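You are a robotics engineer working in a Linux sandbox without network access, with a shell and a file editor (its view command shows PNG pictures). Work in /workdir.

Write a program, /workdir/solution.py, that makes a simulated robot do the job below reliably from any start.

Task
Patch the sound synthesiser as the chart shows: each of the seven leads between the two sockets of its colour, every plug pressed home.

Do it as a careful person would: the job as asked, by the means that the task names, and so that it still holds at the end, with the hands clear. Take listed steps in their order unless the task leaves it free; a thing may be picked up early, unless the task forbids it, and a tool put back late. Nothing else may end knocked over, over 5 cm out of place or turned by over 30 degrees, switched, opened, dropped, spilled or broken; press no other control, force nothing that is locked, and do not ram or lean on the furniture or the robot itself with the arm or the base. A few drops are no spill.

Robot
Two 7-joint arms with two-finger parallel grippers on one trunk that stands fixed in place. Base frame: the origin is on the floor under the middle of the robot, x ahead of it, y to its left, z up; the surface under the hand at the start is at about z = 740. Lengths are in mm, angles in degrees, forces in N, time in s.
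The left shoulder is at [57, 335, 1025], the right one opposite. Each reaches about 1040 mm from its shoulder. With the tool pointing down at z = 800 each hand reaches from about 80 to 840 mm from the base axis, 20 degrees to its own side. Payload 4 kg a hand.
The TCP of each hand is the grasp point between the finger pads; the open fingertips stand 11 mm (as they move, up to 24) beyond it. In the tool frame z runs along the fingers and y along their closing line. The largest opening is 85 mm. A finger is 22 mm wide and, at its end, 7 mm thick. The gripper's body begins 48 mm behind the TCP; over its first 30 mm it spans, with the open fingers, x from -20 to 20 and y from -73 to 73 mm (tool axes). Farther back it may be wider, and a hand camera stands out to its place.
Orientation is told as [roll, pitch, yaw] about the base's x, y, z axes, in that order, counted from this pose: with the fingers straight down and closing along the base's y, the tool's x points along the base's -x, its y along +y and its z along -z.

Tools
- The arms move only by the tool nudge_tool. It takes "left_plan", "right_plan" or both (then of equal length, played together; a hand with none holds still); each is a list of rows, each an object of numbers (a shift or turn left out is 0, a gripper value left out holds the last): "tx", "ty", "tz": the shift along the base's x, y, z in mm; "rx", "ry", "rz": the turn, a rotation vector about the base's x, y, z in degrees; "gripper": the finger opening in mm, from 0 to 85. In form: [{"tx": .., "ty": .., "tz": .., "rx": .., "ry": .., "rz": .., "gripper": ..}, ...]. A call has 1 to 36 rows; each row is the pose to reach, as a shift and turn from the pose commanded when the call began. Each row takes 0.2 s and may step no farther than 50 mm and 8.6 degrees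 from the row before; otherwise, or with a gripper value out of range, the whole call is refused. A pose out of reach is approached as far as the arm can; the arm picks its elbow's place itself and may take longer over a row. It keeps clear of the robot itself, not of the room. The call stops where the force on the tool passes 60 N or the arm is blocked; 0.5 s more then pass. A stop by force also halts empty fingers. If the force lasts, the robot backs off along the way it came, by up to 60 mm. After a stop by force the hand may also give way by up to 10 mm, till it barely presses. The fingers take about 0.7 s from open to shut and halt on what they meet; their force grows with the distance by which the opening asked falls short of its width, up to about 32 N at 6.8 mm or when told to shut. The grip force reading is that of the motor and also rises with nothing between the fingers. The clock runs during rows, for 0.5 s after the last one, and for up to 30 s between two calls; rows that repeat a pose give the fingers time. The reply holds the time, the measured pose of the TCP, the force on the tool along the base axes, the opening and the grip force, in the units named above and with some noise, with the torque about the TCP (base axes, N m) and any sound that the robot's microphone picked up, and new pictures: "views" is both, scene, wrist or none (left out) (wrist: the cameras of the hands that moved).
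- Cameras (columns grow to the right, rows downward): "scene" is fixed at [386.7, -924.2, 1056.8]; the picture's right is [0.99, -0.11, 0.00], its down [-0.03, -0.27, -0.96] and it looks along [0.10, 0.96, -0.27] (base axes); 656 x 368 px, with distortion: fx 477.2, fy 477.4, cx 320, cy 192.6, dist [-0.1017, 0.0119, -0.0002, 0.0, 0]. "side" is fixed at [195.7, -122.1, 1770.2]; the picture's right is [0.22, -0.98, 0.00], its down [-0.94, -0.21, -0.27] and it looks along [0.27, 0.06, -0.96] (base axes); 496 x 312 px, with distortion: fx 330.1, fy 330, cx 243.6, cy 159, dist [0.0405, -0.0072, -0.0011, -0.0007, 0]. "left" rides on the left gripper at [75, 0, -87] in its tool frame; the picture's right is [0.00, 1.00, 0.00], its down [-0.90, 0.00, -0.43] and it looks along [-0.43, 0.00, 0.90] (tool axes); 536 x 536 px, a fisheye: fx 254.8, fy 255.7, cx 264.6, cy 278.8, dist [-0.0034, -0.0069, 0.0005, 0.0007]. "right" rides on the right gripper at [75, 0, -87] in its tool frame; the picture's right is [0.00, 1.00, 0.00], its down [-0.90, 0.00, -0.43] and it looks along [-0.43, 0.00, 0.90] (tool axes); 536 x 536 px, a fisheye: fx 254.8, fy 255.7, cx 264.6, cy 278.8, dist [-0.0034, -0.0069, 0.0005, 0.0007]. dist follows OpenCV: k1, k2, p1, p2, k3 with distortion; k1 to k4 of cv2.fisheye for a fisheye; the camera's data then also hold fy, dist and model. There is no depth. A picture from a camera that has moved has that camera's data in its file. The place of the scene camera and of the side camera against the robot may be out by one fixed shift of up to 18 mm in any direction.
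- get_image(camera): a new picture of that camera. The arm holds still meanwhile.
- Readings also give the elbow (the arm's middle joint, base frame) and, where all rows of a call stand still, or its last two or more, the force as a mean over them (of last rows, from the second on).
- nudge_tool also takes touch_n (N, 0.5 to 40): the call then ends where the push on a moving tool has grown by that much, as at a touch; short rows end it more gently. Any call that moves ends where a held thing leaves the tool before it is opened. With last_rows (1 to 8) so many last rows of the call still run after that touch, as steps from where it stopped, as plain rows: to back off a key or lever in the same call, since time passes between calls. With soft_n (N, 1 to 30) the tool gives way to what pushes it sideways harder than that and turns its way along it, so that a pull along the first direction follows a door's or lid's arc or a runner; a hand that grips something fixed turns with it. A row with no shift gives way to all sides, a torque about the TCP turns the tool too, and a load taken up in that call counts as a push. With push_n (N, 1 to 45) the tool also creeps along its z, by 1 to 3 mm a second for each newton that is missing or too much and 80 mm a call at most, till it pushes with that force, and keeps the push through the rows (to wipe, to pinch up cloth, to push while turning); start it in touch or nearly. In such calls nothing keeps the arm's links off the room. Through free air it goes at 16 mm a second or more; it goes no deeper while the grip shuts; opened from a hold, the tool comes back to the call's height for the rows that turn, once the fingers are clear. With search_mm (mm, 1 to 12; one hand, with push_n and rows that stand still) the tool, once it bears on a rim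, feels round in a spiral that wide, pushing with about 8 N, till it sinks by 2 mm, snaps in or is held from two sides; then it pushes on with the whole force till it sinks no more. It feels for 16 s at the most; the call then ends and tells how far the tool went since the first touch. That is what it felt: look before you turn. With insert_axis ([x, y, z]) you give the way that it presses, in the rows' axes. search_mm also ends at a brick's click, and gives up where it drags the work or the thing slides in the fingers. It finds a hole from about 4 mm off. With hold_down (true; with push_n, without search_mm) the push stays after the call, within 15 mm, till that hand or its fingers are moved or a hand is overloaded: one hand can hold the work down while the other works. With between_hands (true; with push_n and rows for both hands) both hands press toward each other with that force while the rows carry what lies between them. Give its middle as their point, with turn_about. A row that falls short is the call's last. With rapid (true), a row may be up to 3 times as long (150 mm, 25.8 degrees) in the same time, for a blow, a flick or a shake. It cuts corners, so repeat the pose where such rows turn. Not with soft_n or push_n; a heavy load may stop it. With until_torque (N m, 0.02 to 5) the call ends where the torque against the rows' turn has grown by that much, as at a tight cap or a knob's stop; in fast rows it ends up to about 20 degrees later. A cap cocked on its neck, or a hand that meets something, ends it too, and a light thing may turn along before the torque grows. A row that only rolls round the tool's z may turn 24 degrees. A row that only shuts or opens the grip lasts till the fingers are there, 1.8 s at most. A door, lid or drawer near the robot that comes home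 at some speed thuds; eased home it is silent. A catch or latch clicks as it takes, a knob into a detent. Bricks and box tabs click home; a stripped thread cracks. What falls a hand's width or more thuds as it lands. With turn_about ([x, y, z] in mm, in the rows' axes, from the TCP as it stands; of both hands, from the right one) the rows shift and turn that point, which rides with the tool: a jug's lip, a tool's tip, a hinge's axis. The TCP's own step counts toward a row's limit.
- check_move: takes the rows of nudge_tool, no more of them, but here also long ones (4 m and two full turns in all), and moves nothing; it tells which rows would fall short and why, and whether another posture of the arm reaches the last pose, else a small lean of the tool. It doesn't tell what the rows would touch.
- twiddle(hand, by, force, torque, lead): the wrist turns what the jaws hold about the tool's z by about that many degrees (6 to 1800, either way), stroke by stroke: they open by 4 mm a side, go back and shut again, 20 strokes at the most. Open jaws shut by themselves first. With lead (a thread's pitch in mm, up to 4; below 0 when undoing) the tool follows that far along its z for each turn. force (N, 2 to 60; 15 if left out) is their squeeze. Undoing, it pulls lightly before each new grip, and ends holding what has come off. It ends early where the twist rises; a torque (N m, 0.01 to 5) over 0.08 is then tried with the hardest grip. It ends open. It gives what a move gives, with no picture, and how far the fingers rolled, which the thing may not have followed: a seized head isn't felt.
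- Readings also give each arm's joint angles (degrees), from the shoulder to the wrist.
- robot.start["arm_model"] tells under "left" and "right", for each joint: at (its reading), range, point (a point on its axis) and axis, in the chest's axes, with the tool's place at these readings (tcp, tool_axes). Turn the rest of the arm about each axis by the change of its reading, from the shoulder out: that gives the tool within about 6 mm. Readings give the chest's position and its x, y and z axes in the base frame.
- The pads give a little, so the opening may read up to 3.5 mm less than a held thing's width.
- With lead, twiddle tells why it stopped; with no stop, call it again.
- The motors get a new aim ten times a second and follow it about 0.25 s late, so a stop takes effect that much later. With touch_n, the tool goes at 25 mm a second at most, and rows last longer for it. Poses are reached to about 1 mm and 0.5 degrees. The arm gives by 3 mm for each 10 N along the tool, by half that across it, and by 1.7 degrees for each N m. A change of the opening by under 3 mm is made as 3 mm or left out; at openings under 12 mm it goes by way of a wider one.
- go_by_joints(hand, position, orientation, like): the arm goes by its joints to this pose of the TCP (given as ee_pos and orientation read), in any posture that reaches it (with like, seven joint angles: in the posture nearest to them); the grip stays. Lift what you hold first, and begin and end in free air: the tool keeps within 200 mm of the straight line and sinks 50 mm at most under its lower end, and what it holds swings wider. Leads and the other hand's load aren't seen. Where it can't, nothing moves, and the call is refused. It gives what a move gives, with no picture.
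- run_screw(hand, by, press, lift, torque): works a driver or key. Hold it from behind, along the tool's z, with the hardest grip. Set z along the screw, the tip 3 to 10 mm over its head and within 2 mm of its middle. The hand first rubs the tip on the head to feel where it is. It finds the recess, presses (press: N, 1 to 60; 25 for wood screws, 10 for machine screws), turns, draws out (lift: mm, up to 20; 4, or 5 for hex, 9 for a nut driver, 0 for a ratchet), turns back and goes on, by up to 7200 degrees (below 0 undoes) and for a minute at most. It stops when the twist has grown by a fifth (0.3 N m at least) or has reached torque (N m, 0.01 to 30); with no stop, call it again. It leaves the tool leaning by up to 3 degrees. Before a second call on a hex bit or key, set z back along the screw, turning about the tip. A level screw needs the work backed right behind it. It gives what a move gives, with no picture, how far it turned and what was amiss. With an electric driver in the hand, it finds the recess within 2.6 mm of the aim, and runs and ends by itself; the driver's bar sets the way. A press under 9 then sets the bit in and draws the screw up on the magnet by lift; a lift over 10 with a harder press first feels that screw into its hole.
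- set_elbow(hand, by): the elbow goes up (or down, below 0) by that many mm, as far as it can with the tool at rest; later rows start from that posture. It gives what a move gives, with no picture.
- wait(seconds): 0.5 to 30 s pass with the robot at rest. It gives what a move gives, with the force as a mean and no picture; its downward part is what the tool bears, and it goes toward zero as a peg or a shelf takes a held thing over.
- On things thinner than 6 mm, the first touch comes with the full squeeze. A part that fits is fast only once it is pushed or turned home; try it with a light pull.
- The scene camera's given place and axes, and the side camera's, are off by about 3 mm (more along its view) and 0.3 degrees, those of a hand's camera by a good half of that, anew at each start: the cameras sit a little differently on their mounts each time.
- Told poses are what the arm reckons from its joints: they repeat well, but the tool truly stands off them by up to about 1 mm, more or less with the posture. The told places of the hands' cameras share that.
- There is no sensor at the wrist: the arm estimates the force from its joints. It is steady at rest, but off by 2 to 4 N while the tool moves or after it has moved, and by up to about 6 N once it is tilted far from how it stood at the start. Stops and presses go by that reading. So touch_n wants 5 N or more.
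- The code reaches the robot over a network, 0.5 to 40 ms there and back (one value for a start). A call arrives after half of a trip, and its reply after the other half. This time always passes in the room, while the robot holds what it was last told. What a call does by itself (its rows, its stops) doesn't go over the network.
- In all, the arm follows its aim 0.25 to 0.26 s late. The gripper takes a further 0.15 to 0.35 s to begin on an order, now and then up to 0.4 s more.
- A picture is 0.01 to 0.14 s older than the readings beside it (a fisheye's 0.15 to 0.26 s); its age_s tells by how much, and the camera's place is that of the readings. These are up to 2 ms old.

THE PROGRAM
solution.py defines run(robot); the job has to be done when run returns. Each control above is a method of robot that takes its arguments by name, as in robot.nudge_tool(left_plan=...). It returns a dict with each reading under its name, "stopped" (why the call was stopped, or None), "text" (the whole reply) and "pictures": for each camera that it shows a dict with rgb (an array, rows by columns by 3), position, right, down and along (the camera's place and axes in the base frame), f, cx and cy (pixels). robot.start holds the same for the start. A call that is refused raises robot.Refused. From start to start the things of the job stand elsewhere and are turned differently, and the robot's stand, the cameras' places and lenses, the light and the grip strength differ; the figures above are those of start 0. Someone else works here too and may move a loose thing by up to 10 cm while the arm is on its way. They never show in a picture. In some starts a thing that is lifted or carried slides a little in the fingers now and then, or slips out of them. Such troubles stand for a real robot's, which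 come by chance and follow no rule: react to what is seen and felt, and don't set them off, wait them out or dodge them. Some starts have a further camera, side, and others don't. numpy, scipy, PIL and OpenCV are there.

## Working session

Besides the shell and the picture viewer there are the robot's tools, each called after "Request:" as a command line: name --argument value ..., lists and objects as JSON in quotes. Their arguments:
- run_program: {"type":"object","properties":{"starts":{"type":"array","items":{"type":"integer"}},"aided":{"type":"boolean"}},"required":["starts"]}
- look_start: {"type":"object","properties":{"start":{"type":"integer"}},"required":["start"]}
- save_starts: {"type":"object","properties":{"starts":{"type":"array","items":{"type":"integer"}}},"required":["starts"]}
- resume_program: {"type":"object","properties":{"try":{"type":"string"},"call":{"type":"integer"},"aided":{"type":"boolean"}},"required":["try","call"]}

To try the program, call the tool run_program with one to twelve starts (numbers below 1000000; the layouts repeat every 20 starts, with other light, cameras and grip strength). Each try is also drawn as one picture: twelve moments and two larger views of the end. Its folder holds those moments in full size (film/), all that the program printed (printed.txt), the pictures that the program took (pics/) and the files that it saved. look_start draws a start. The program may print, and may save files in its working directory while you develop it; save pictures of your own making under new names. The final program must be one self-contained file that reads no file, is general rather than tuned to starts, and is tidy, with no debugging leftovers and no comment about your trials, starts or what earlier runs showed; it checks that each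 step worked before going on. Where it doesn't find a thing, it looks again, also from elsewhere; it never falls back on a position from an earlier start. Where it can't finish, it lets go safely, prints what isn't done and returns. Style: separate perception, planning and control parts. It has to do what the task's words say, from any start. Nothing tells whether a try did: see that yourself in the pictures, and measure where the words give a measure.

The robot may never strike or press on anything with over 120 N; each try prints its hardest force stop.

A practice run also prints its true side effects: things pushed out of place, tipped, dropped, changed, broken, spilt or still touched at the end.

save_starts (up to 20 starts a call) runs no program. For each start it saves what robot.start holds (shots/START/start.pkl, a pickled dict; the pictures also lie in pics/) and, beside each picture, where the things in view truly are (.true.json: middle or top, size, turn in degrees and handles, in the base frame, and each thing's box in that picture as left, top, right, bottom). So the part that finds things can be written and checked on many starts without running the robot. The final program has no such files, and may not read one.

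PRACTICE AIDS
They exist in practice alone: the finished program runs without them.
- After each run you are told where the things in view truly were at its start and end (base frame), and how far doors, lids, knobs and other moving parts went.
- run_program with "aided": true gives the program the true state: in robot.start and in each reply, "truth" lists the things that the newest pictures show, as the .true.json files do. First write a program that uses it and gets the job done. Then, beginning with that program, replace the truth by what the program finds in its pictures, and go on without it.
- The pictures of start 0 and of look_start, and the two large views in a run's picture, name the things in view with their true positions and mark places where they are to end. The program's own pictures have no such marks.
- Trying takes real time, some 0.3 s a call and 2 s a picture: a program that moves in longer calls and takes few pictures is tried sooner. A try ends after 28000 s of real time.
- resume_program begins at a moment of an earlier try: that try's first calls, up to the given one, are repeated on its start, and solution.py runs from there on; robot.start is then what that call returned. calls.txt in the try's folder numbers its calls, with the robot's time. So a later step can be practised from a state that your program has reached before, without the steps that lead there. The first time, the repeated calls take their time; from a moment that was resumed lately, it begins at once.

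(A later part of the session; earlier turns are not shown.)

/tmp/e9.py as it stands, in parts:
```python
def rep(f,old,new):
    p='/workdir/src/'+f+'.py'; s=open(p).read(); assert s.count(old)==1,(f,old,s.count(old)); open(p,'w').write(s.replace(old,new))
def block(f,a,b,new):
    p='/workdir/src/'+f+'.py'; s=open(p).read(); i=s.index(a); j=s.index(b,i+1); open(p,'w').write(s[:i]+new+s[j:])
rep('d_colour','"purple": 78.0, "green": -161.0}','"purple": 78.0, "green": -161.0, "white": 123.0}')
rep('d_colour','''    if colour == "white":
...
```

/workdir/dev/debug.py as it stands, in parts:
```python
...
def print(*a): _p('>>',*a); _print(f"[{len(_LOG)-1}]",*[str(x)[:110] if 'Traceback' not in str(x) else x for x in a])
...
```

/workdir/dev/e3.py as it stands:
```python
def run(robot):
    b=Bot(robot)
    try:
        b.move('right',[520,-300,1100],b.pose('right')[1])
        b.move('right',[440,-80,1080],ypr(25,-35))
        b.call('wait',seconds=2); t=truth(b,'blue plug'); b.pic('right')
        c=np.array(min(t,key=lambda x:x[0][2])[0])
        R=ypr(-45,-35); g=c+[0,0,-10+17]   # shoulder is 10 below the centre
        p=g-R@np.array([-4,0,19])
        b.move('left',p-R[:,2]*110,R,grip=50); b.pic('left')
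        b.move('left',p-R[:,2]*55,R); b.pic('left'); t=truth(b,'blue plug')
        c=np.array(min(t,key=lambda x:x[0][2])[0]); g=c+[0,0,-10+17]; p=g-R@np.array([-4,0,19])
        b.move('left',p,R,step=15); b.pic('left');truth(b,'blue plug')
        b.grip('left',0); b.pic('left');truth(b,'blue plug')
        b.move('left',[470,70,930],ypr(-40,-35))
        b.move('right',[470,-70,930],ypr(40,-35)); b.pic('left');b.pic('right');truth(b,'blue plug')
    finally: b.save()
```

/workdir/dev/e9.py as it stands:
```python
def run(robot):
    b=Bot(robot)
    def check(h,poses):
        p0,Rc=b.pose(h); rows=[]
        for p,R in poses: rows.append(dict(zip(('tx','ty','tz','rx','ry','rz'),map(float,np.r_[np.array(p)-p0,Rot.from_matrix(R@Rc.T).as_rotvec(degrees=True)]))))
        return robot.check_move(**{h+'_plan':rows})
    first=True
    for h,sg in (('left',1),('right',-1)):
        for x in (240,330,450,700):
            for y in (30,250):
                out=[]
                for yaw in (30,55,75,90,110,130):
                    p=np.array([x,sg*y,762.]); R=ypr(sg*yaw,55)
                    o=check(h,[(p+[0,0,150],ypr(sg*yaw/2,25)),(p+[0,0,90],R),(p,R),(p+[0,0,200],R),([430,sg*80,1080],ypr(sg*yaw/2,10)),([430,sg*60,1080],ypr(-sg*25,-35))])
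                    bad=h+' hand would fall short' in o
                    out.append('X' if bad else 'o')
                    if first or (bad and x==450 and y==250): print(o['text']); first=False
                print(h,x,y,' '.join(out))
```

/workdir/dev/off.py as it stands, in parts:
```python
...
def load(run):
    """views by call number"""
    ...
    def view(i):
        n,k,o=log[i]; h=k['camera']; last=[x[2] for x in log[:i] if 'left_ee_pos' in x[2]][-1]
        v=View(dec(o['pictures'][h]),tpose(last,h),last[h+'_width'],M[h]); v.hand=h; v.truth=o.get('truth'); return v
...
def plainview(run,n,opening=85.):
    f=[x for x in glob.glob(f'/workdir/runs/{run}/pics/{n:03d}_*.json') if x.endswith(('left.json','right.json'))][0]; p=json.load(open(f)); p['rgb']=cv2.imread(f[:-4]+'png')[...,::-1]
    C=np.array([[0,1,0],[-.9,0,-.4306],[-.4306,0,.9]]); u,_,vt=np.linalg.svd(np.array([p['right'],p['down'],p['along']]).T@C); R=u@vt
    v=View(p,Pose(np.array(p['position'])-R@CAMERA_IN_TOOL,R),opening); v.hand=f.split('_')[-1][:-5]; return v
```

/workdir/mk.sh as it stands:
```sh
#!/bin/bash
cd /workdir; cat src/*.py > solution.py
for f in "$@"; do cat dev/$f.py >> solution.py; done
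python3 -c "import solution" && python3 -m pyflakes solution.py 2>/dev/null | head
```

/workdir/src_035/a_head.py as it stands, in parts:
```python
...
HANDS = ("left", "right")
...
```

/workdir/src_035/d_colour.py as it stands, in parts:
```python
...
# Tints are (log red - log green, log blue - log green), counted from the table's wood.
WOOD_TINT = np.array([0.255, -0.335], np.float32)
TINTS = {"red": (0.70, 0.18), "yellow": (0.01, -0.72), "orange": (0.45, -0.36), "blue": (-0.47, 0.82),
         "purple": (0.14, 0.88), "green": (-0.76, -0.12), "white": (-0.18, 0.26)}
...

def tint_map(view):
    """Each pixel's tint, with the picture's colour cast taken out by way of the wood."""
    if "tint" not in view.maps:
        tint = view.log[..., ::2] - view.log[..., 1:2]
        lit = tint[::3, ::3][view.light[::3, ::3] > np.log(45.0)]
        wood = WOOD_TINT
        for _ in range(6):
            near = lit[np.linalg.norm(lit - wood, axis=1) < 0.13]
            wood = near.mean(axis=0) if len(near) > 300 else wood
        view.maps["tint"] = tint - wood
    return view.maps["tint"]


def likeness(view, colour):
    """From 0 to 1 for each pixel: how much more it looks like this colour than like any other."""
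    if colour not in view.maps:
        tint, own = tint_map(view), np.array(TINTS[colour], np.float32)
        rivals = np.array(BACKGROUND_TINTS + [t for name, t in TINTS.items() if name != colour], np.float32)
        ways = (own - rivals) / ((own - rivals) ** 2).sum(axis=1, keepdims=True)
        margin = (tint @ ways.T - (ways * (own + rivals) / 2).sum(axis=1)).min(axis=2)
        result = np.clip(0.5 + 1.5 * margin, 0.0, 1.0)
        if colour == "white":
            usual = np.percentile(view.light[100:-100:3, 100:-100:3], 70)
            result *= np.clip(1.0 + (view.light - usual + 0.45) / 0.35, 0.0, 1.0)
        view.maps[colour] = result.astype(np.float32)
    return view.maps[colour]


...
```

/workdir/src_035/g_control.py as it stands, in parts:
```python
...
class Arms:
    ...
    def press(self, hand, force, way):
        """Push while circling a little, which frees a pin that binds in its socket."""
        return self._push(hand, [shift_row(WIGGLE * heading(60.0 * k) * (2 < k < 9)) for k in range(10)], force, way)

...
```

```bash
cd /workdir && python3 - <<'E'
import pickle
rows=pickle.load(open('/tmp/press.pkl','rb'))
print('snap but high:'); 
for r in rows:
    if r[5]=='True' and (r[11] or 0)>795.9: print(r)
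print('cramped, from 022 on')
for r in rows:
    if r[3]>20 and int(r[0][:3])>=22: print(r)
print('short travel with snap')
for r in rows:
    if r[5]=='True' and r[6]<5.8: print(r)
E
```

```text
snap but high:
cramped, from 022 on
('022_start34', 'white', '(4, 2)', 157.0, 21.0, 'False', 1.5, 8.7, 21.1, 1.5, 9.7, None)
('022_start34', 'white', '(4, 2)', 157.0, 24.0, 'False', 2.9, 8.7, 25.1, 2.9, 10.9, None)
('022_start34', 'white', '(4, 2)', 157.0, 26.0, 'True', 7.5, 8.7, 26.1, 7.4, 12.7, None)
('022_start34', 'white', '(4, 2)', 157.0, 24.0, 'False', 3.6, 8.7, 24.4, 3.5, 12.3, None)
('022_start34', 'white', '(4, 2)', 157.0, 24.0, 'False', -156.3, 8.7, 1.0, -156.1, 1.1, None)
('023_start37', 'blue', '(3, 1)', 154.0, 21.0, 'True', 6.8, 5.8, 20.7, 6.7, 8.4, 795.0)
short travel with snap
('019_start21', 'blue', '(0, 1)', 0.0, 22.0, 'True', 5.7, 9.1, 22.0, 5.6, 2.4, 795.0)
('019_start28', 'white', '(4, 2)', 0.0, 22.0, 'True', 4.7, 0.4, 21.5, 4.6, 6.4, None)
('019_start30', 'yellow', '(1, 1)', 0.0, 24.0, 'True', 5.6, 5.3, 23.3, 5.4, 5.3, 795.0)
('019_start30', 'green', '(4, 1)', 0.0, 22.0, 'True', 5.7, 8.9, 21.7, 5.3, 0.9, 795.0)
('021_start23', 'green', '(1, 2)', 0.0, 18.0, 'True', 4.2, 8.8, -3.4, 4.2, -3.4, 746.0)
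('021_start23', 'green', '(1, 2)', 0.0, 18.0, 'True', 2.6, 8.5, 1.6, 2.6, 1.6, None)
('022_start31', 'blue', '(0, 1)', 0.0, 21.0, 'True', 3.4, 3.7, 20.7, 7.2, -1.8, 795.0)
('022_start33', 'purple', '(4, 0)', 0.0, 21.0, 'True', 5.5, 9.7, 21.6, 5.2, 1.6, None)
('025_start9', 'green', '(4, 1)', 0.0, 21.0, 'True', 5.6, 1.6, 20.1, 5.4, -0.1, 795.0)
```

```bash
cd /workdir && head -4 /tmp/e3.py > /tmp/e9.py && cat >> /tmp/e9.py <<'E'
rep('d_colour','''WOOD_TINT = np.array([0.255, -0.335], np.float32)
''','''GREY_TINT = np.array([-0.18, 0.29])
''')
block('d_colour','def tint_map(view):','def likeness(view','''def wood_tint(tints):
    """The wood's among a picture's tints, whatever the colour cast: common itself, and with grey common too."""
    step = 0.02
    edges = np.arange(-1.4, 1.4, step)
    counts = ndimage.gaussian_filter(np.histogram2d(*tints.T, bins=(edges, edges))[0], 1.5)
    paired = counts * (ndimage.shift(counts, -GREY_TINT / step, order=1) + 0.002 * counts.max())
    wood = edges[list(np.unravel_index(np.argmax(paired), paired.shape))]
    for _ in range(4):
        near = tints[np.linalg.norm(tints - wood, axis=1) < 0.13]
        wood = near.mean(axis=0) if len(near) else wood
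    return wood.astype(np.float32)


def tint_map(view):
    """Each pixel's tint, with the picture's colour cast taken out by way of the wood."""
    if "tint" not in view.maps:
        tint, light = view.log[..., ::2] - view.log[..., 1:2], view.light[::3, ::3]
        view.maps["tint"] = tint - wood_tint(tint[::3, ::3][light > np.percentile(light, 80) - 0.9])
    return view.maps["tint"]


''')
E
python3 /tmp/e9.py && ./mk.sh && cat > /tmp/t8.py <<'E'
exec(open('/workdir/dev/off.py').read())
from multiprocessing import Pool
import time
np.set_printoptions(precision=2,suppress=True)
runs=sorted(os.path.basename(r) for r in glob.glob('runs/028_*')+glob.glob('runs/03[25]_*'))
def old(view):
    tint=view.log[...,::2]-view.log[...,1:2]; lit=tint[::3,::3][view.light[::3,::3]>np.log(45.)]; wood=np.array([.255,-.335])
    for _ in range(6):
        near=lit[np.linalg.norm(lit-wood,axis=1)<.13]; wood=near.mean(axis=0) if len(near)>300 else wood
    return wood
def job(run):
    cv2.setNumThreads(1); out=run
    for h in HANDS:
        W=[];O=[];N=[]
        for f in sorted(glob.glob(f'runs/{run}/pics/[0-5]??_{h}.json'))[1::2][:45]:
            n=int(os.path.basename(f)[:3]); v=plainview(run,n); W.append(((v.log[...,::2]-v.log[...,1:2])-tint_map(v))[0,0]); O.append(old(v)); N.append(n)
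        W=np.array(W); m=np.median(W,axis=0); e=np.linalg.norm(W-m,axis=1)
        out+=f' | {m} dev {e.max():.2f}@{N[e.argmax()]} old {np.linalg.norm(W-O,axis=1).max():.2f}'
    return out
print('\n'.join(Pool(2).map(job,runs)))
E
time python3 /tmp/t8.py
```

```text
028_start40 | [ 0.3  -0.41] dev 0.04@11 old 0.00 | [ 0.28 -0.38] dev 0.05@534 old 0.00
028_start47 | [ 0.33 -0.42] dev 0.03@92 old 0.00 | [ 0.24 -0.35] dev 0.03@476 old 0.00
028_start50 | [ 0.26 -0.37] dev 0.04@314 old 0.00 | [ 0.22 -0.34] dev 0.05@503 old 0.00
028_start52 | [ 0.25 -0.33] dev 0.03@92 old 0.00 | [ 0.27 -0.31] dev 0.03@595 old 0.00
028_start54 | [ 0.21 -0.33] dev 0.04@12 old 0.00 | [ 0.27 -0.37] dev 0.04@544 old 0.00
028_start55 | [ 0.24 -0.31] dev 0.04@72 old 0.00 | [ 0.24 -0.32] dev 0.06@272 old 0.01
028_start56 | [ 0.29 -0.35] dev 0.04@8 old 0.00 | [ 0.3  -0.35] dev 0.04@494 old 0.00
028_start57 | [ 0.32 -0.37] dev 0.05@14 old 0.00 | [ 0.3  -0.36] dev 0.05@470 old 0.00
032_start41 | [ 0.24 -0.36] dev 0.05@9 old 0.00 | [ 0.24 -0.35] dev 0.04@153 old 0.00
032_start42 | [ 0.31 -0.41] dev 0.04@12 old 0.00 | [ 0.32 -0.41] dev 0.05@478 old 0.00
032_start43 | [ 0.33 -0.44] dev 0.04@9 old 0.00 | [ 0.3 -0.4] dev 0.04@486 old 0.00
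032_start44 | [ 0.28 -0.39] dev 0.06@9 old 0.00 | [ 0.3  -0.39] dev 0.05@504 old 0.00
032_start45 | [ 0.29 -0.36] dev 0.04@9 old 0.01 | [ 0.35 -0.36] dev 0.06@493 old 0.00
032_start46 | [ 0.27 -0.34] dev 0.03@76 old 0.00 | [ 0.27 -0.34] dev 0.04@470 old 0.00
032_start48 | [ 0.26 -0.33] dev 0.03@14 old 0.00 | [ 0.26 -0.34] dev 0.04@476 old 0.00
032_start49 | [ 0.35 -0.42] dev 0.05@9 old 0.00 | [ 0.28 -0.39] dev 0.05@467 old 0.00
032_start51 | [ 0.35 -0.41] dev 0.03@190 old 0.00 | [ 0.29 -0.38] dev 0.03@62 old 0.00
032_start53 | [ 0.3  -0.38] dev 0.02@9 old 0.00 | [ 0.24 -0.34] dev 0.04@500 old 0.00
032_start75 | [ 0.26 -0.34] dev 0.05@12 old 0.00 | [ 0.2  -0.29] dev 0.04@89 old 0.00
032_start77 | [ 0.29 -0.35] dev 0.03@12 old 0.00 | [ 0.27 -0.31] dev 0.04@464 old 0.00
035_start58 | [ 0.32 -0.38] dev 0.04@16 old 0.00 | [ 0.16 -0.28] dev 0.04@505 old 0.00
035_start59 | [ 0.25 -0.39] dev 0.02@12 old 0.00 | [ 0.27 -0.39] dev 0.05@520 old 0.00
035_start60 | [ 0.25 -0.35] dev 0.04@11 old 0.00 | [ 0.24 -0.33] dev 0.04@477 old 0.00
035_start65 | [ 0.24 -0.35] dev 0.03@9 old 0.00 | [ 0.25 -0.33] dev 0.04@533 old 0.00
035_start68 | [ 0.27 -0.38] dev 0.04@88 old 0.00 | [ 0.32 -0.39] dev 0.05@533 old 0.00
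035_start70 | [ 0.29 -0.37] dev 0.03@14 old 0.01 | [ 0.3  -0.33] dev 0.05@501 old 0.00
035_start71 | [ 0.27 -0.32] dev 0.03@12 old 0.00 | [ 0.27 -0.32] dev 0.05@538 old 0.00
035_start72 | [ 0.26 -0.33] dev 0.03@387 old 0.00 | [ 0.23 -0.28] dev 0.04@501 old 0.00
035_start74 | [ 0.25 -0.35] dev 0.03@12 old 0.00 | [ 0.31 -0.38] dev 0.04@463 old 0.00
035_start91 | [ 0.26 -0.33] dev 0.03@91 old 0.00 | [ 0.28 -0.56] dev 0.05@108 old 0.35
035_start95 | [ 0.32 -0.42] dev 0.05@332 old 0.00 | [ 0.3  -0.38] dev 0.05@557 old 0.01
035_start97 | [ 0.21 -0.35] dev 0.04@14 old 0.00 | [ 0.24 -0.34] dev 0.04@488 old 0.00
real	0m51.834s
user	1m29.764s
sys	0m5.484s
```

```bash
cd /workdir; ls; wc -l src/*.py solution.py; ls dev; head -4 /tmp/e3.py
```

```text
cl.py
dev
lg.py
mk.sh
mont.py
pics
ps.py
pv.py
runs
sh.py
shots
solution.py
src
src_014
src_016
src_019
src_023
src_026
src_028
src_032
src_035
start0
t.py
t2.py
v
   131 src/a_head.py
   151 src/b_view.py
   107 src/c_panel.py
   117 src/d_colour.py
   355 src/e_plugs.py
   498 src/f_plan.py
   161 src/g_control.py
   573 src/h_job.py
  2093 solution.py
  4186 total
arch.py
base.py
calls.py
cam.py
cn.py
cord.py
cross.py
crossv.py
curl.py
debug.py
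drop.py
e1.py
e2.py
e3.py
e4.py
e5.py
e6.py
e7.py
e8.py
e9.py
ed.py
ends.py
flop.py
flop2.py
flop3.py
flop4.py
four.py
g1.py
g2.py
hw.py
hw2.py
hw3.py
hw4.py
k1.py
k2.py
kin.py
land.py
land2.py
lay.py
layouts.json
lean.py
mkplain.py
mkres.py
mock.py
moved.py
off.py
off40.npy
pic2call.py
pr.py
pr2.py
pz.py
res.py
res55.py
res_mounts.pkl
resp.py
seat.py
sets.py
stat.py
swing.py
t1.py
two.py
wh.py
white.py
xp.py
zs.py
def rep(f,old,new):
    p='/workdir/src/'+f+'.py'; s=open(p).read(); assert s.count(old)==1,(f,old,s.count(old)); open(p,'w').write(s.replace(old,new))
def block(f,a,b,new):
    p='/workdir/src/'+f+'.py'; s=open(p).read(); i=s.index(a); j=s.index(b,i+1); open(p,'w').write(s[:i]+new+s[j:])
```

```bash
cd /workdir; cat src/h_job.py
```

```text
# ======================================================================================
# The job
# ======================================================================================

MOST_STEPS, ROUNDS = 16, 3
ENTERED, DETENT, STILL, PUSHED_ASIDE = 5.0, 7.7, 0.7, 2.3
CORD_AREA, MOST_SWEEPS, CLEARLY_PROUD, CAUGHT = 20.0, 4, 3.0, 12.0


class Job:
    """Takes stock of hands and sockets, and does the next thing that a lead needs."""

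    def __init__(self, robot):
        self.arms, self.room = Arms(robot), Room()
        chest = np.array(robot.start["chest position"], float)
        self.reaches = {hand: Reach(hand, robot.start["arm_model"][hand], chest) for hand in HANDS}
        self.patch, self.colour = {}, None
        self.grips = {}  # the plug in each holding hand, in the tool's frame; the older grip first
        self.makeshift = set()  # hands whose grip won't do for a socket
        self.cramped = set()  # sockets at which a cord may get under the plug
        self.sweeps = dict.fromkeys(SOCKETS, 0)
        self.proud = set()  # sockets whose plug is in, but doesn't seem to be home
        self.heard = set()  # sockets whose plug was heard to snap home
        self.picks = self.fumbles = 0  # how often this lead was reached for on the table, and a hand-over failed

    def go(self, ends, then=(), **options):
        """Take the hands to their ends through free air, in postures that can follow the way."""
        arms = self.arms
        legs = route(self.room, self.reaches, arms.poses(), ends, self.grips) + list(then)
        steps = arms.steps(legs)[len(arms.steps(legs[:1])) - 1:]
        for hand in ends:
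            posture = self.reaches[hand].better_posture(arms.joints(hand), [step[hand] for step in steps])
            if posture is not None:
                arms.move(legs[:1])
                arms.take_posture(hand, posture)
        arms.move(legs, **options)

    # ---- Looking round ----

    def spot_panel(self, views):
        """Search these views for the panel, all over the table. Gives whether it was found."""
        panel, quality = max((find_panel(view, (520.0, -50.0), 220.0, np.arange(-45.0, 46.0, 2.5)) for view in views),
                             key=lambda fit: fit[1])
        if quality > PANEL_MATCH:
            self.room.panel = panel
        return quality > PANEL_MATCH

    def find_synthesiser(self):
        arms = self.arms
        pictures = arms.robot.start["pictures"]
        for hand in HANDS:
            arms.mounts[hand] = camera_mount([arms.view(hand, pictures[hand])])
        if self.spot_panel([arms.view(hand, pictures[hand]) for hand in HANDS]):
            return
        for x in (480.0, 600.0, 400.0):
            arms.move([{hand: Pose(np.array([x, SIDE[hand] * 150.0, 1040.0]), TOOL_DOWN) for hand in HANDS}], rest=1)
            if self.spot_panel([arms.look(hand) for hand in HANDS]):
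                return
        raise Setback("the synthesiser wasn't found")

    def find_synthesiser_again(self):
        """Raise the hands, with what they hold, till their cameras have the panel in view again."""
        arms = self.arms
        for _ in range(2):
            arms.move([{hand: self.reaches[hand].pushed_out(pose.shifted(70.0 * Z)) for hand, pose in arms.poses().items()}],
                      step=25.0, rest=1)
            if self.spot_panel([arms.look(hand) for hand in HANDS]):
                return

    def panel_in(self, view):
        """The panel as a view has it; the room follows if the synthesiser has been moved."""
        known = self.room.panel
        panel, quality = fit_panel(view, known)
        if quality < PANEL_MATCH:
            panel, quality = find_panel(view, known.p, 120.0, bearing(known.R[:, 0]) + np.arange(-20.0, 21.0, 2.5))
        if quality < PANEL_MATCH:
            raise Setback("the panel isn't to be seen")
        if known.gap(panel)[0] > 4.0 or known.gap(panel)[1] > 1.5:
            self.room.panel = panel_pose(panel.p[0], panel.p[1], known.p[2], bearing(panel.R[:, 0]))
        return panel

    def study_chart(self):
        for attempt in range(5):
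            hand = HANDS[attempt % 2]
            self.go({hand: chart_view(self.room, hand, attempt), OTHER[hand]: park_pose(OTHER[hand], self.room.panel.p)}, rest=1)
            view = self.arms.look(hand)
            chart = find_chart(view, self.room.panel)
            patch = read_chart(view, chart)
            if patch:
                self.room.chart, self.patch = chart, patch
                return
        raise Setback("the chart couldn't be read")

    def survey(self, colours, finder):
        """Look over the table, from more places if need be, till a place to grasp is found on each of these leads."""
        def graspable(plugs):
            return choose_pick(room, self.reaches, plugs) is not None

        room = self.room
        room.lying.update({colour: [] for colour in colours})
        for poses in zip(*[survey_poses(room, hand) for hand in HANDS]):
            self.go({hand: self.reaches[hand].leaned(pose) for hand, pose in zip(HANDS, poses)},
                    openings=dict.fromkeys(HANDS, WIDE), rest=1)
            views = [self.arms.look(hand) for hand in HANDS]
            with contextlib.suppress(Setback):
                self.panel_in(min(views, key=lambda view: np.linalg.norm(view.position - room.panel.p)))
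            for colour in colours:
                room.lying[colour] = max([room.lying[colour]] + [finder(view, colour, view.position, 320.0) for view in views],
                                         key=lambda plugs: (graspable(plugs), sum(plug.score for plug in plugs)))
            if all(graspable(room.lying[colour]) for colour in colours):
                return

    # ---- Taking plugs ----

    def close_on(self, hand, plug):
        """Shut the fingers on a plug, or open them again and report that it isn't there."""
        opening = self.arms.width(hand)
        width = self.arms.grip(hand, 0.0)
        if not (width > EMPTY_WIDTH if plug.inset else on_barrel(width)):
            self.arms.grip(hand, opening)
            self.arms.move([{hand: self.arms.pose(hand).backed(70.0)}])
            raise (Missed if width < BARREL_RADIUS else Setback)(f"the {hand} fingers missed, and shut to {width:.1f} mm")
        held = plug.seen_from(self.arms.pose(hand))
        self.grips[hand] = Plug(held.shoulder * [1.0, 0.0, 1.0], unit(held.axis * [1.0, 0.0, 1.0]), inset=plug.inset)

    def forget_grip(self, hand):
        del self.grips[hand]
        self.makeshift.discard(hand)

    def let_go(self, hand, opening, back):
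        self.arms.grip(hand, opening)
        self.forget_grip(hand)
        self.arms.move([{hand: self.arms.pose(hand).backed(back)}], step=25.0, rest=1)

    def hover_over_lead(self, finder):
        """Bring a hand to just over the best of the places on the lying lead that a finder sees. Gives that choice."""
        room, colour = self.room, self.colour
        if not room.lying.get(colour):
            self.survey([colour], finder)
        choice = choose_pick(room, self.reaches, room.lying.pop(colour))
        if not choice:
            raise Setback("no part of the lead lies within reach")
        hand, reach = choice.hand, self.reaches[choice.hand]
        self.go({hand: look_down_pose(room, reach, hand, choice.pose), OTHER[hand]: park_pose(OTHER[hand], choice.pose.p)},
                openings={hand: WIDE}, rest=1)
        view = self.arms.look(hand)
        choice = choose_pick(room, self.reaches, rated(view, colour, finder(view, colour, choice.plug.middle, 170.0)), [hand])
        if not choice:
            raise Setback("the lead isn't where it was")
        self.go({hand: reach.leaned(choice.pose.backed(SAFE_Z - choice.pose.p[2]))}, [{hand: choice.pose.backed(40.0)}],
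                openings={hand: TABLE_OPENING}, rest=1)
        return choice

    def straddle(self, hand, grasp):
        """Lower the open fingers round a lying plug, a little to one side if they come down on a neighbour."""
        arms = self.arms
        for pose in (grasp.shifted(aside * grasp.R[:, 1]) for aside in (0.0, 3.0, -3.0)):
            arms.move([{hand: pose.backed(13.0)}], step=15.0)
            arms.move([{hand: pose}], step=3.0, touch=9.0)
            if arms.pose(hand).p[2] < pose.p[2] + 4.0:
                return
        arms.move([{hand: grasp.backed(60.0)}])
        raise Setback("the fingers came down on something")

    def lift(self, hand, grasp, warily):
        """Lift a lead till it hangs free; warily, it is laid down again if it proves to be caught."""
        arms = self.arms
        legs = [{hand: pose} for pose in lifting_poses(self.room, self.reaches[hand], grasp)]
        if arms.move(legs, step=34.0, touch=CAUGHT if warily else None):
            arms.move([{hand: grasp.backed(15.0)}], step=25.0)
            self.let_go(hand, TABLE_OPENING, 60.0)
            raise Setback("the lead is caught")

    def pick_up(self):
        """Lift a lying lead by a plug. If that fails, take it by its cord, or look for it on the panel."""
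        arms, room = self.arms, self.room
        on_panel = functools.partial(fallen_plugs, room.panel)
        finder = (lying_plugs, lying_plugs, lying_stretches, on_panel, lying_stretches)[self.picks % 5]
        self.picks += 1
        choice = self.hover_over_lead(finder)
        hand = choice.hand
        if not choice.plug.inset:
            plugs = finder(arms.look(hand), self.colour, choice.plug.middle, 16.0, GLIMPSE_MATCH)[:1]
            choice = choose_pick(room, self.reaches, plugs, [hand], turned_like=arms.pose(hand))
        if not choice:
            raise Setback("the plug isn't where it was")
        self.straddle(hand, choice.pose)
        self.close_on(hand, choice.plug)
        self.lift(hand, choice.pose, warily=room.on_panel(choice.plug))

    def give_up_cord(self, hand):
        """Let go of the cord above the plug that the other hand has taken; that hand then lifts the lead clear."""
        arms, holder = self.arms, OTHER[hand]
        held = arms.pose(holder)
        self.go({hand: cord_release_pose(hand, arms.pose(hand), held)}, step=25.0)
        self.let_go(hand, WIDE, 60.0)
        lifting = [{holder: pose} for pose in lifting_poses(self.room, self.reaches[holder], held)]
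        arms.move([{hand: park_pose(hand, held.p)}] + lifting, step=34.0)

    def present(self, holder):
        """Let the lead hang from one hand; the other lets go of any plug. Gives where the free plug should hang."""
        receiver = OTHER[holder]
        spot = hang_spot(self.room, receiver, self.fumbles)
        ends = {holder: hang_pose(holder, self.grips[holder], spot, self.fumbles)}
        if receiver in self.grips and self.grips[receiver].inset:
            self.give_up_cord(receiver)
        elif receiver in self.grips:
            self.go({**ends, receiver: release_pose(self.reaches[receiver], self.grips[receiver], spot, ends[holder])})
            self.let_go(receiver, WIDE, 60.0)
        self.go({**ends, receiver: side_look(receiver, spot)}, openings={receiver: WIDE}, rest=8, gently=True)
        if self.arms.width(holder) < EMPTY_WIDTH:
            raise Setback("it has slipped out of the fingers")
        return spot

    def watch(self, hand, spot):
        """A view of the plug that hangs near a spot, taken once it has stopped swinging, and that plug."""
        misses = 0
        for _ in range(12):
            earlier = self.arms.look(hand)
            self.arms.wait(0.5)
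            view = self.arms.look(hand)
            plug = hanging_plug([view], self.colour, spot)
            if plug and swing([earlier, view], self.colour, plug) < STILL:
                break
            misses += plug is None
            if misses == 2:
                break
            self.arms.wait(2.0)
        return view, plug

    def find_hanging(self, hand, spot):
        """The plug that hangs near a spot, from a look at its side and one from the front; None if it isn't found."""
        aside, plug = self.watch(hand, spot)
        if not plug:
            return None
        self.arms.move([{hand: front_look(hand, plug.middle)}], rest=1)
        return hanging_plug([aside, self.watch(hand, spot)[0]], self.colour, spot)

    def bring_to_spot(self, hand, spot):
        """Look from afar for a plug that a kinked cord keeps off its spot, and let the other hand bring it there.

        The lead is lowered by stages till the plug comes into view. Gives whether it did.
        """
        arms, holder = self.arms, OTHER[hand]
        looks, held = far_looks(hand, spot), arms.pose(holder)
        for lowered in (held.shifted(-drop * Z) for drop in (0.0, 55.0, 110.0)):
            if min(hand_gap(look, lowered) for look in looks) < HAND_GAP:
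                break
            views = []
            for look in looks:
                arms.move([{hand: look, holder: lowered}], rest=1 if views else 20, gently=True)
                views.append(arms.look(hand))
            plug = hanging_plug(views, self.colour, spot, 100.0)
            if plug:
                centred = self.reaches[holder].leaned(lowered.shifted(spot - plug.middle))
                arms.move([{holder: centred}, {hand: side_look(hand, spot)}], rest=8, gently=True)
                return True
        return False

    def take_hanging(self, hand, plug):
        arms, reach = self.arms, self.reaches[hand]
        for grasp in air_grasps(reach, plug, arms.pose(OTHER[hand])):
            legs = [{hand: grasp.backed(55.0)}, {hand: grasp}]
            if reach.follows(arms.joints(hand), [step[hand] for step in arms.steps(legs)]):
                break
        else:
            raise Setback("the hanging plug is out of reach")
        arms.move(legs, openings={hand: HANDOVER_OPENING}, step=18.0)
        self.close_on(hand, plug)
        found = held_plug(arms.look(hand), self.colour, self.grips[hand])
        if found.score < HELD_MATCH or np.linalg.norm(found.shoulder - self.grips[hand].shoulder) > PUSHED_ASIDE:
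            self.let_go(hand, HANDOVER_OPENING, 60.0)
            raise Setback("the plug moved as it was taken")

    def hand_over(self, holder):
        """Let the other hand take the plug that hangs from this one; after three failures, lay the lead down."""
        receiver = OTHER[holder]
        try:
            spot = self.present(holder)
            plug = self.find_hanging(receiver, spot)
            if not plug and self.bring_to_spot(receiver, spot):
                plug = self.find_hanging(receiver, spot)
            if not plug:
                raise Setback("no plug was found hanging from it")
            self.take_hanging(receiver, plug)
        except Setback:
            self.fumbles += 1
            if self.fumbles % 3 == 0:
                self.put_down()
            raise

    def put_down(self):
        """Let go of the lead: on the table beside the synthesiser, unless it is plugged in at one end."""
        self.take_stock()
        for hand in list(self.grips)[::-1]:
            if len(self.grips) == 1 and not self.filled():
                above, *down = laying_poses(self.room, self.reaches[hand], self.grips[hand])
                self.go({hand: above, OTHER[hand]: park_pose(OTHER[hand])}, [{hand: pose} for pose in down])
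            self.let_go(hand, HANDOVER_OPENING, 80.0)

    # ---- At the sockets ----

    def aside(self, hand, socket, yaw):
        """Where a hand waits while the other works at a socket."""
        if hand in self.grips:
            return {hand: waiting_pose(self.room, self.reaches[hand], self.grips[hand], socket, yaw)}
        return {hand: park_pose(hand, self.room.socket(socket))}

    def aim(self, hand, socket):
        """Look past the held plug at its socket. Gives the socket's place as this hand's camera has it."""
        view, expected = self.arms.look(hand), self.room.socket(socket)
        try:
            mouth = self.panel_in(view).world(socket_place(socket))
        except Setback:
            self.find_synthesiser_again()
            raise
        if np.linalg.norm(mouth - expected) > 16.0:
            raise Setback("the synthesiser has been moved")
        grip = held_plug(view, self.colour, self.grips[hand])
        if grip.score < HELD_MATCH or not fit_to_insert(grip):
            self.makeshift.add(hand)
            raise Setback("the plug has shifted in the fingers")
        self.grips[hand] = grip
        if cord_near(view, mouth) > CORD_AREA:
            self.cramped.add(socket)
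        return mouth

    def enter(self, hand, socket, yaw):
        """Feel the pin into its socket. Gives the tool's pose for the tip at the socket's mouth."""
        arms, steps = self.arms, None
        while True:
            mouth = self.aim(hand, socket)
            grip = self.grips[hand]
            level = upright(grip, mouth + PIN * Z, yaw)
            arms.settle(hand, level.shifted(4.0 * Z))
            arms.move([{hand: arms.pose(hand).shifted(-15.3 * Z)}], step=1.7, touch=10.0)
            tool = arms.pose(hand)
            depth = level.p[2] - tool.p[2]
            if depth > ENTERED:
                return tool.shifted((depth + DETENT) / 2 * Z)
            if steps is None:
                steps = search_steps(depth)
            if not steps:
                break
            self.grips[hand] = moved_along_sight(grip, arms.mounts[hand], steps.pop(0))
            arms.move([{hand: tool.shifted(7.0 * Z)}], rest=1)
        reached = arms.feel_round(hand, 18.0, 5.0)
        if tool.p[2] - reached.p[2] < ENTERED or not on_barrel(arms.width(hand)):
            self.makeshift.add(hand)
            arms.move([{hand: tool.shifted(7.0 * Z)}])
            raise Setback("the pin didn't go into its socket")
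        return Pose(np.r_[reached.p[:2], tool.p[2]], tool.R)

    def sweep(self, hand, socket, level):
        """Draw the pin out and circle it just over the panel, to push cords away from the socket."""
        self.sweeps[socket] += 1
        centre = level.shifted(1.3 * Z)
        self.arms.move([{hand: centre}], step=4.0, rest=1)
        poses = sweeping_poses(self.room, centre, socket, (-1.0) ** self.sweeps[socket])
        self.arms.move([{hand: pose} for pose in poses + [level.shifted(7.0 * Z)]], step=14.0, rest=1)

    def plug_in(self, hand, socket):
        """Put the plug that a hand holds into a socket and press it home."""
        arms, room = self.arms, self.room
        yaw = socket_yaw(room, self.reaches[hand], self.grips[hand], socket)
        self.go({hand: upright(self.grips[hand], room.socket(socket) + (PIN + 7.0) * Z, yaw),
                 **self.aside(OTHER[hand], socket, yaw)}, rest=1)
        latched = arms.latched
        level = self.enter(hand, socket, yaw)
        if socket in self.cramped and arms.latched <= latched:
            self.sweep(hand, socket, level)
            self.enter(hand, socket, yaw)
        room.seated[socket] = self.colour
        self.proud.add(socket)
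        self.press_home(hand, socket, latched, (21.0, 24.0, 26.0))
        self.let_go(hand, SOCKET_OPENING, 50.0)
        if socket in self.heard and is_home(self.plug_height(hand, socket)):
            self.proud.remove(socket)

    def press_home(self, hand, socket, latched, forces):
        """Press a held plug with one force after another, till one more plug than before has snapped home."""
        arms = self.arms
        for force in forces:
            if arms.latched <= latched and on_barrel(arms.width(hand)):
                arms.press(hand, force, pressing_way(self.reaches[hand], arms.pose(hand)))
        if arms.latched > latched:
            self.heard.add(socket)

    def press_afresh(self, hand, socket):
        """Take a plug that stands proud and press it again.

        One that still doesn't snap home stands on a cord, and is pulled out for another go.
        """
        self.take_standing(hand, socket)
        self.press_home(hand, socket, self.arms.latched, (24.0,) if socket in self.heard else (23.0, 27.0))
        if socket not in self.heard and self.sweeps[socket] < MOST_SWEEPS:
            self.cramped.add(socket)
            self.pull_out(hand, socket)
            raise Setback("a plug doesn't snap home, so it is put in again")
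        self.proud.remove(socket)
        self.let_go(hand, SOCKET_OPENING, 50.0)

    def plug_height(self, hand, socket):
        """How high the plug in a socket stands; None if that isn't to be seen."""
        view = self.arms.look(hand)
        with contextlib.suppress(Setback):
            return standing_plug(view, self.room.seated[socket], self.panel_in(view), socket)
        return None

    def face_socket(self, hand, socket):
        """Bring an empty hand to just behind the plug in a socket, unless it is there."""
        yaw = socket_yaw(self.room, self.reaches[hand], UPRIGHT_GRIP, socket)
        grasp = upright(UPRIGHT_GRIP, self.room.socket(socket), yaw)
        if self.arms.pose(hand).gap(grasp.backed(50.0))[0] > 22.0:
            self.go({hand: grasp.backed(100.0), **self.aside(OTHER[hand], socket, yaw)}, [{hand: grasp.backed(50.0)}],
                    openings={hand: SOCKET_OPENING}, rest=1)

    def take_standing(self, hand, socket):
        """Take the plug in a socket; the socket counts as empty if the fingers find none."""
        arms = self.arms
        self.face_socket(hand, socket)
        height = self.plug_height(hand, socket)
        plug = Plug(self.room.socket(socket) + (2.0 if height is None else height) * Z, -Z)
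        grasp = upright(UPRIGHT_GRIP, plug.shoulder, tool_yaw(hand, arms.pose(hand).R))
        arms.move([{hand: grasp.backed(20.0)}], step=15.0)
        if all(arms.move([{hand: grasp}], step=4.0, touch=12.0) for _ in range(2)) and arms.pose(hand).gap(grasp)[0] > 4.0:
            arms.move([{hand: grasp.backed(50.0)}], step=15.0, rest=1)
            raise Setback("the fingers don't get round the plug")
        try:
            self.close_on(hand, plug)
        except Missed:
            self.vacate(socket)
            raise

    def vacate(self, socket):
        del self.room.seated[socket]
        self.proud.discard(socket)
        self.heard.discard(socket)

    def pull_out(self, hand, socket):
        """Draw a held plug out of its socket, and so far away that its cord has to settle anew."""
        self.vacate(socket)
        pose, reach = self.arms.pose(hand), self.reaches[hand]
        self.arms.move([{hand: pose.shifted(30.0 * Z)}], step=8.0)
        if len(self.grips) == 1 and not self.filled():
            way = lifting_poses(self.room, reach, pose)
        else:
            way = [pose.shifted(90.0 * Z), reach.pushed_out(pose.shifted((-50.0, SIDE[hand] * 40.0 * (self.sweeps[socket] % 2), 120.0)))]
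        self.arms.move([{hand: pose} for pose in way], step=25.0)

    def unplug(self, hand, socket):
        """Pull a plug out again, so that the lead can be taken afresh."""
        self.take_standing(hand, socket)
        self.pull_out(hand, socket)

    # ---- Lead by lead ----

    def take_stock(self):
        """Note plugs that have slipped out of the fingers, or so far that only the cord is held."""
        for hand in list(self.grips):
            if self.arms.width(hand) < EMPTY_WIDTH:
                self.forget_grip(hand)
            elif not on_barrel(self.arms.width(hand)):
                self.makeshift.add(hand)

    def sockets(self):
        """The lead's socket for each hand."""
        return dict(zip(HANDS, sorted(self.patch[self.colour])))

    def filled(self):
        """The hands whose socket has the lead's plug in it."""
        return [hand for hand, socket in self.sockets().items() if socket in self.room.seated]

    def next_step(self):
        """Do the one thing that the lead needs next."""
        self.take_stock()
        sockets, filled, holders = self.sockets(), self.filled(), list(self.grips)
        ready = [hand for hand in holders if hand not in self.makeshift and fit_to_insert(self.grips[hand])]
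        proud = [hand for hand in filled if sockets[hand] in self.proud]
        if proud and len(ready) + len(filled) == 2:
            self.press_afresh(OTHER[holders[0]] if holders else proud[0], sockets[proud[0]])
        elif len(ready) + len(filled) == 2:
            hand = min(ready, key=lambda holder: sockets[holder][1])  # the back row first: its cord then stays ahead
            self.plug_in(hand, sockets[hand])
        elif filled:
            self.unplug(OTHER[holders[0]] if holders else filled[0], sockets[filled[0]])
        elif holders:
            self.hand_over((ready or holders)[0])
        else:
            self.pick_up()

    def patched(self, colour):
        return all(socket in self.room.seated and socket not in self.proud for socket in self.patch[colour])

    def all_latched(self):
        return self.arms.latched >= len(self.room.seated)

    def patch_lead(self, colour):
        self.colour, self.picks, self.fumbles = colour, 0, 0
        for _ in range(MOST_STEPS):
            if self.patched(colour):
                return
            try:
                self.next_step()
            except Setback as setback:
                print(f"{colour} lead: {setback}")
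        self.put_down()

    def doubtful_sockets(self):
        """Look at all plugs from several places. Gives the sockets whose plug seems missing or proud."""
        room, views = self.room, []
        for poses in zip(*[inspection_poses(room, hand) for hand in HANDS]):
            self.go({hand: self.reaches[hand].pushed_out(pose) for hand, pose in zip(HANDS, poses)},
                    openings=dict.fromkeys(HANDS, WIDE), rest=1)
            for view in map(self.arms.look, HANDS):
                with contextlib.suppress(Setback):
                    views.append((view, self.panel_in(view)))
        doubtful = []
        for socket, colour in room.seated.items():
            heights = [standing_plug(view, colour, panel, socket) for view, panel in views]
            heights = [height for height in heights if height is not None] or [np.inf]
            if min(heights) > CLEARLY_PROUD or not (self.all_latched() or is_home(np.median(heights))):
                doubtful.append(socket)
        return doubtful

    def inspect(self):
        """Check that every plug is still in and home; a closer look tells which are to be pressed again."""
        for socket in self.doubtful_sockets():
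            hand = "left" if socket_place(socket)[1] > 0 else "right"
            self.proud.add(socket)
            with contextlib.suppress(Setback):
                self.face_socket(hand, socket)
                if is_home(self.plug_height(hand, socket)):
                    self.proud.remove(socket)

    def patch_all(self):
        for colour in patch_order(self.patch):
            self.patch_lead(colour)

    def do(self):
        self.find_synthesiser()
        self.study_chart()
        self.survey(list(self.patch), lying_plugs)
        self.patch_all()
        for _ in range(ROUNDS):
            self.inspect()
            self.patch_all()
            if all(map(self.patched, self.patch)) and self.all_latched():
                return

    def finish(self):
        if self.room.panel:
            self.put_down()
            self.go({hand: park_pose(hand) for hand in HANDS})

    def report(self):
        missing = [colour for colour in TINTS
                   if colour not in self.patch or not (self.patched(colour) and self.heard.issuperset(self.patch[colour]))]
        if missing:
            return "Not patched: " + ", ".join(missing)
        return "All seven leads are patched." if self.all_latched() else "All leads are in, but a plug was heard to come loose."


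def run(robot):
    job = Job(robot)
    for stage in (job.do, job.finish):
        try:
            stage()
        except Setback as setback:
            print(f"Stopped: {setback}")
    print(job.report())
```

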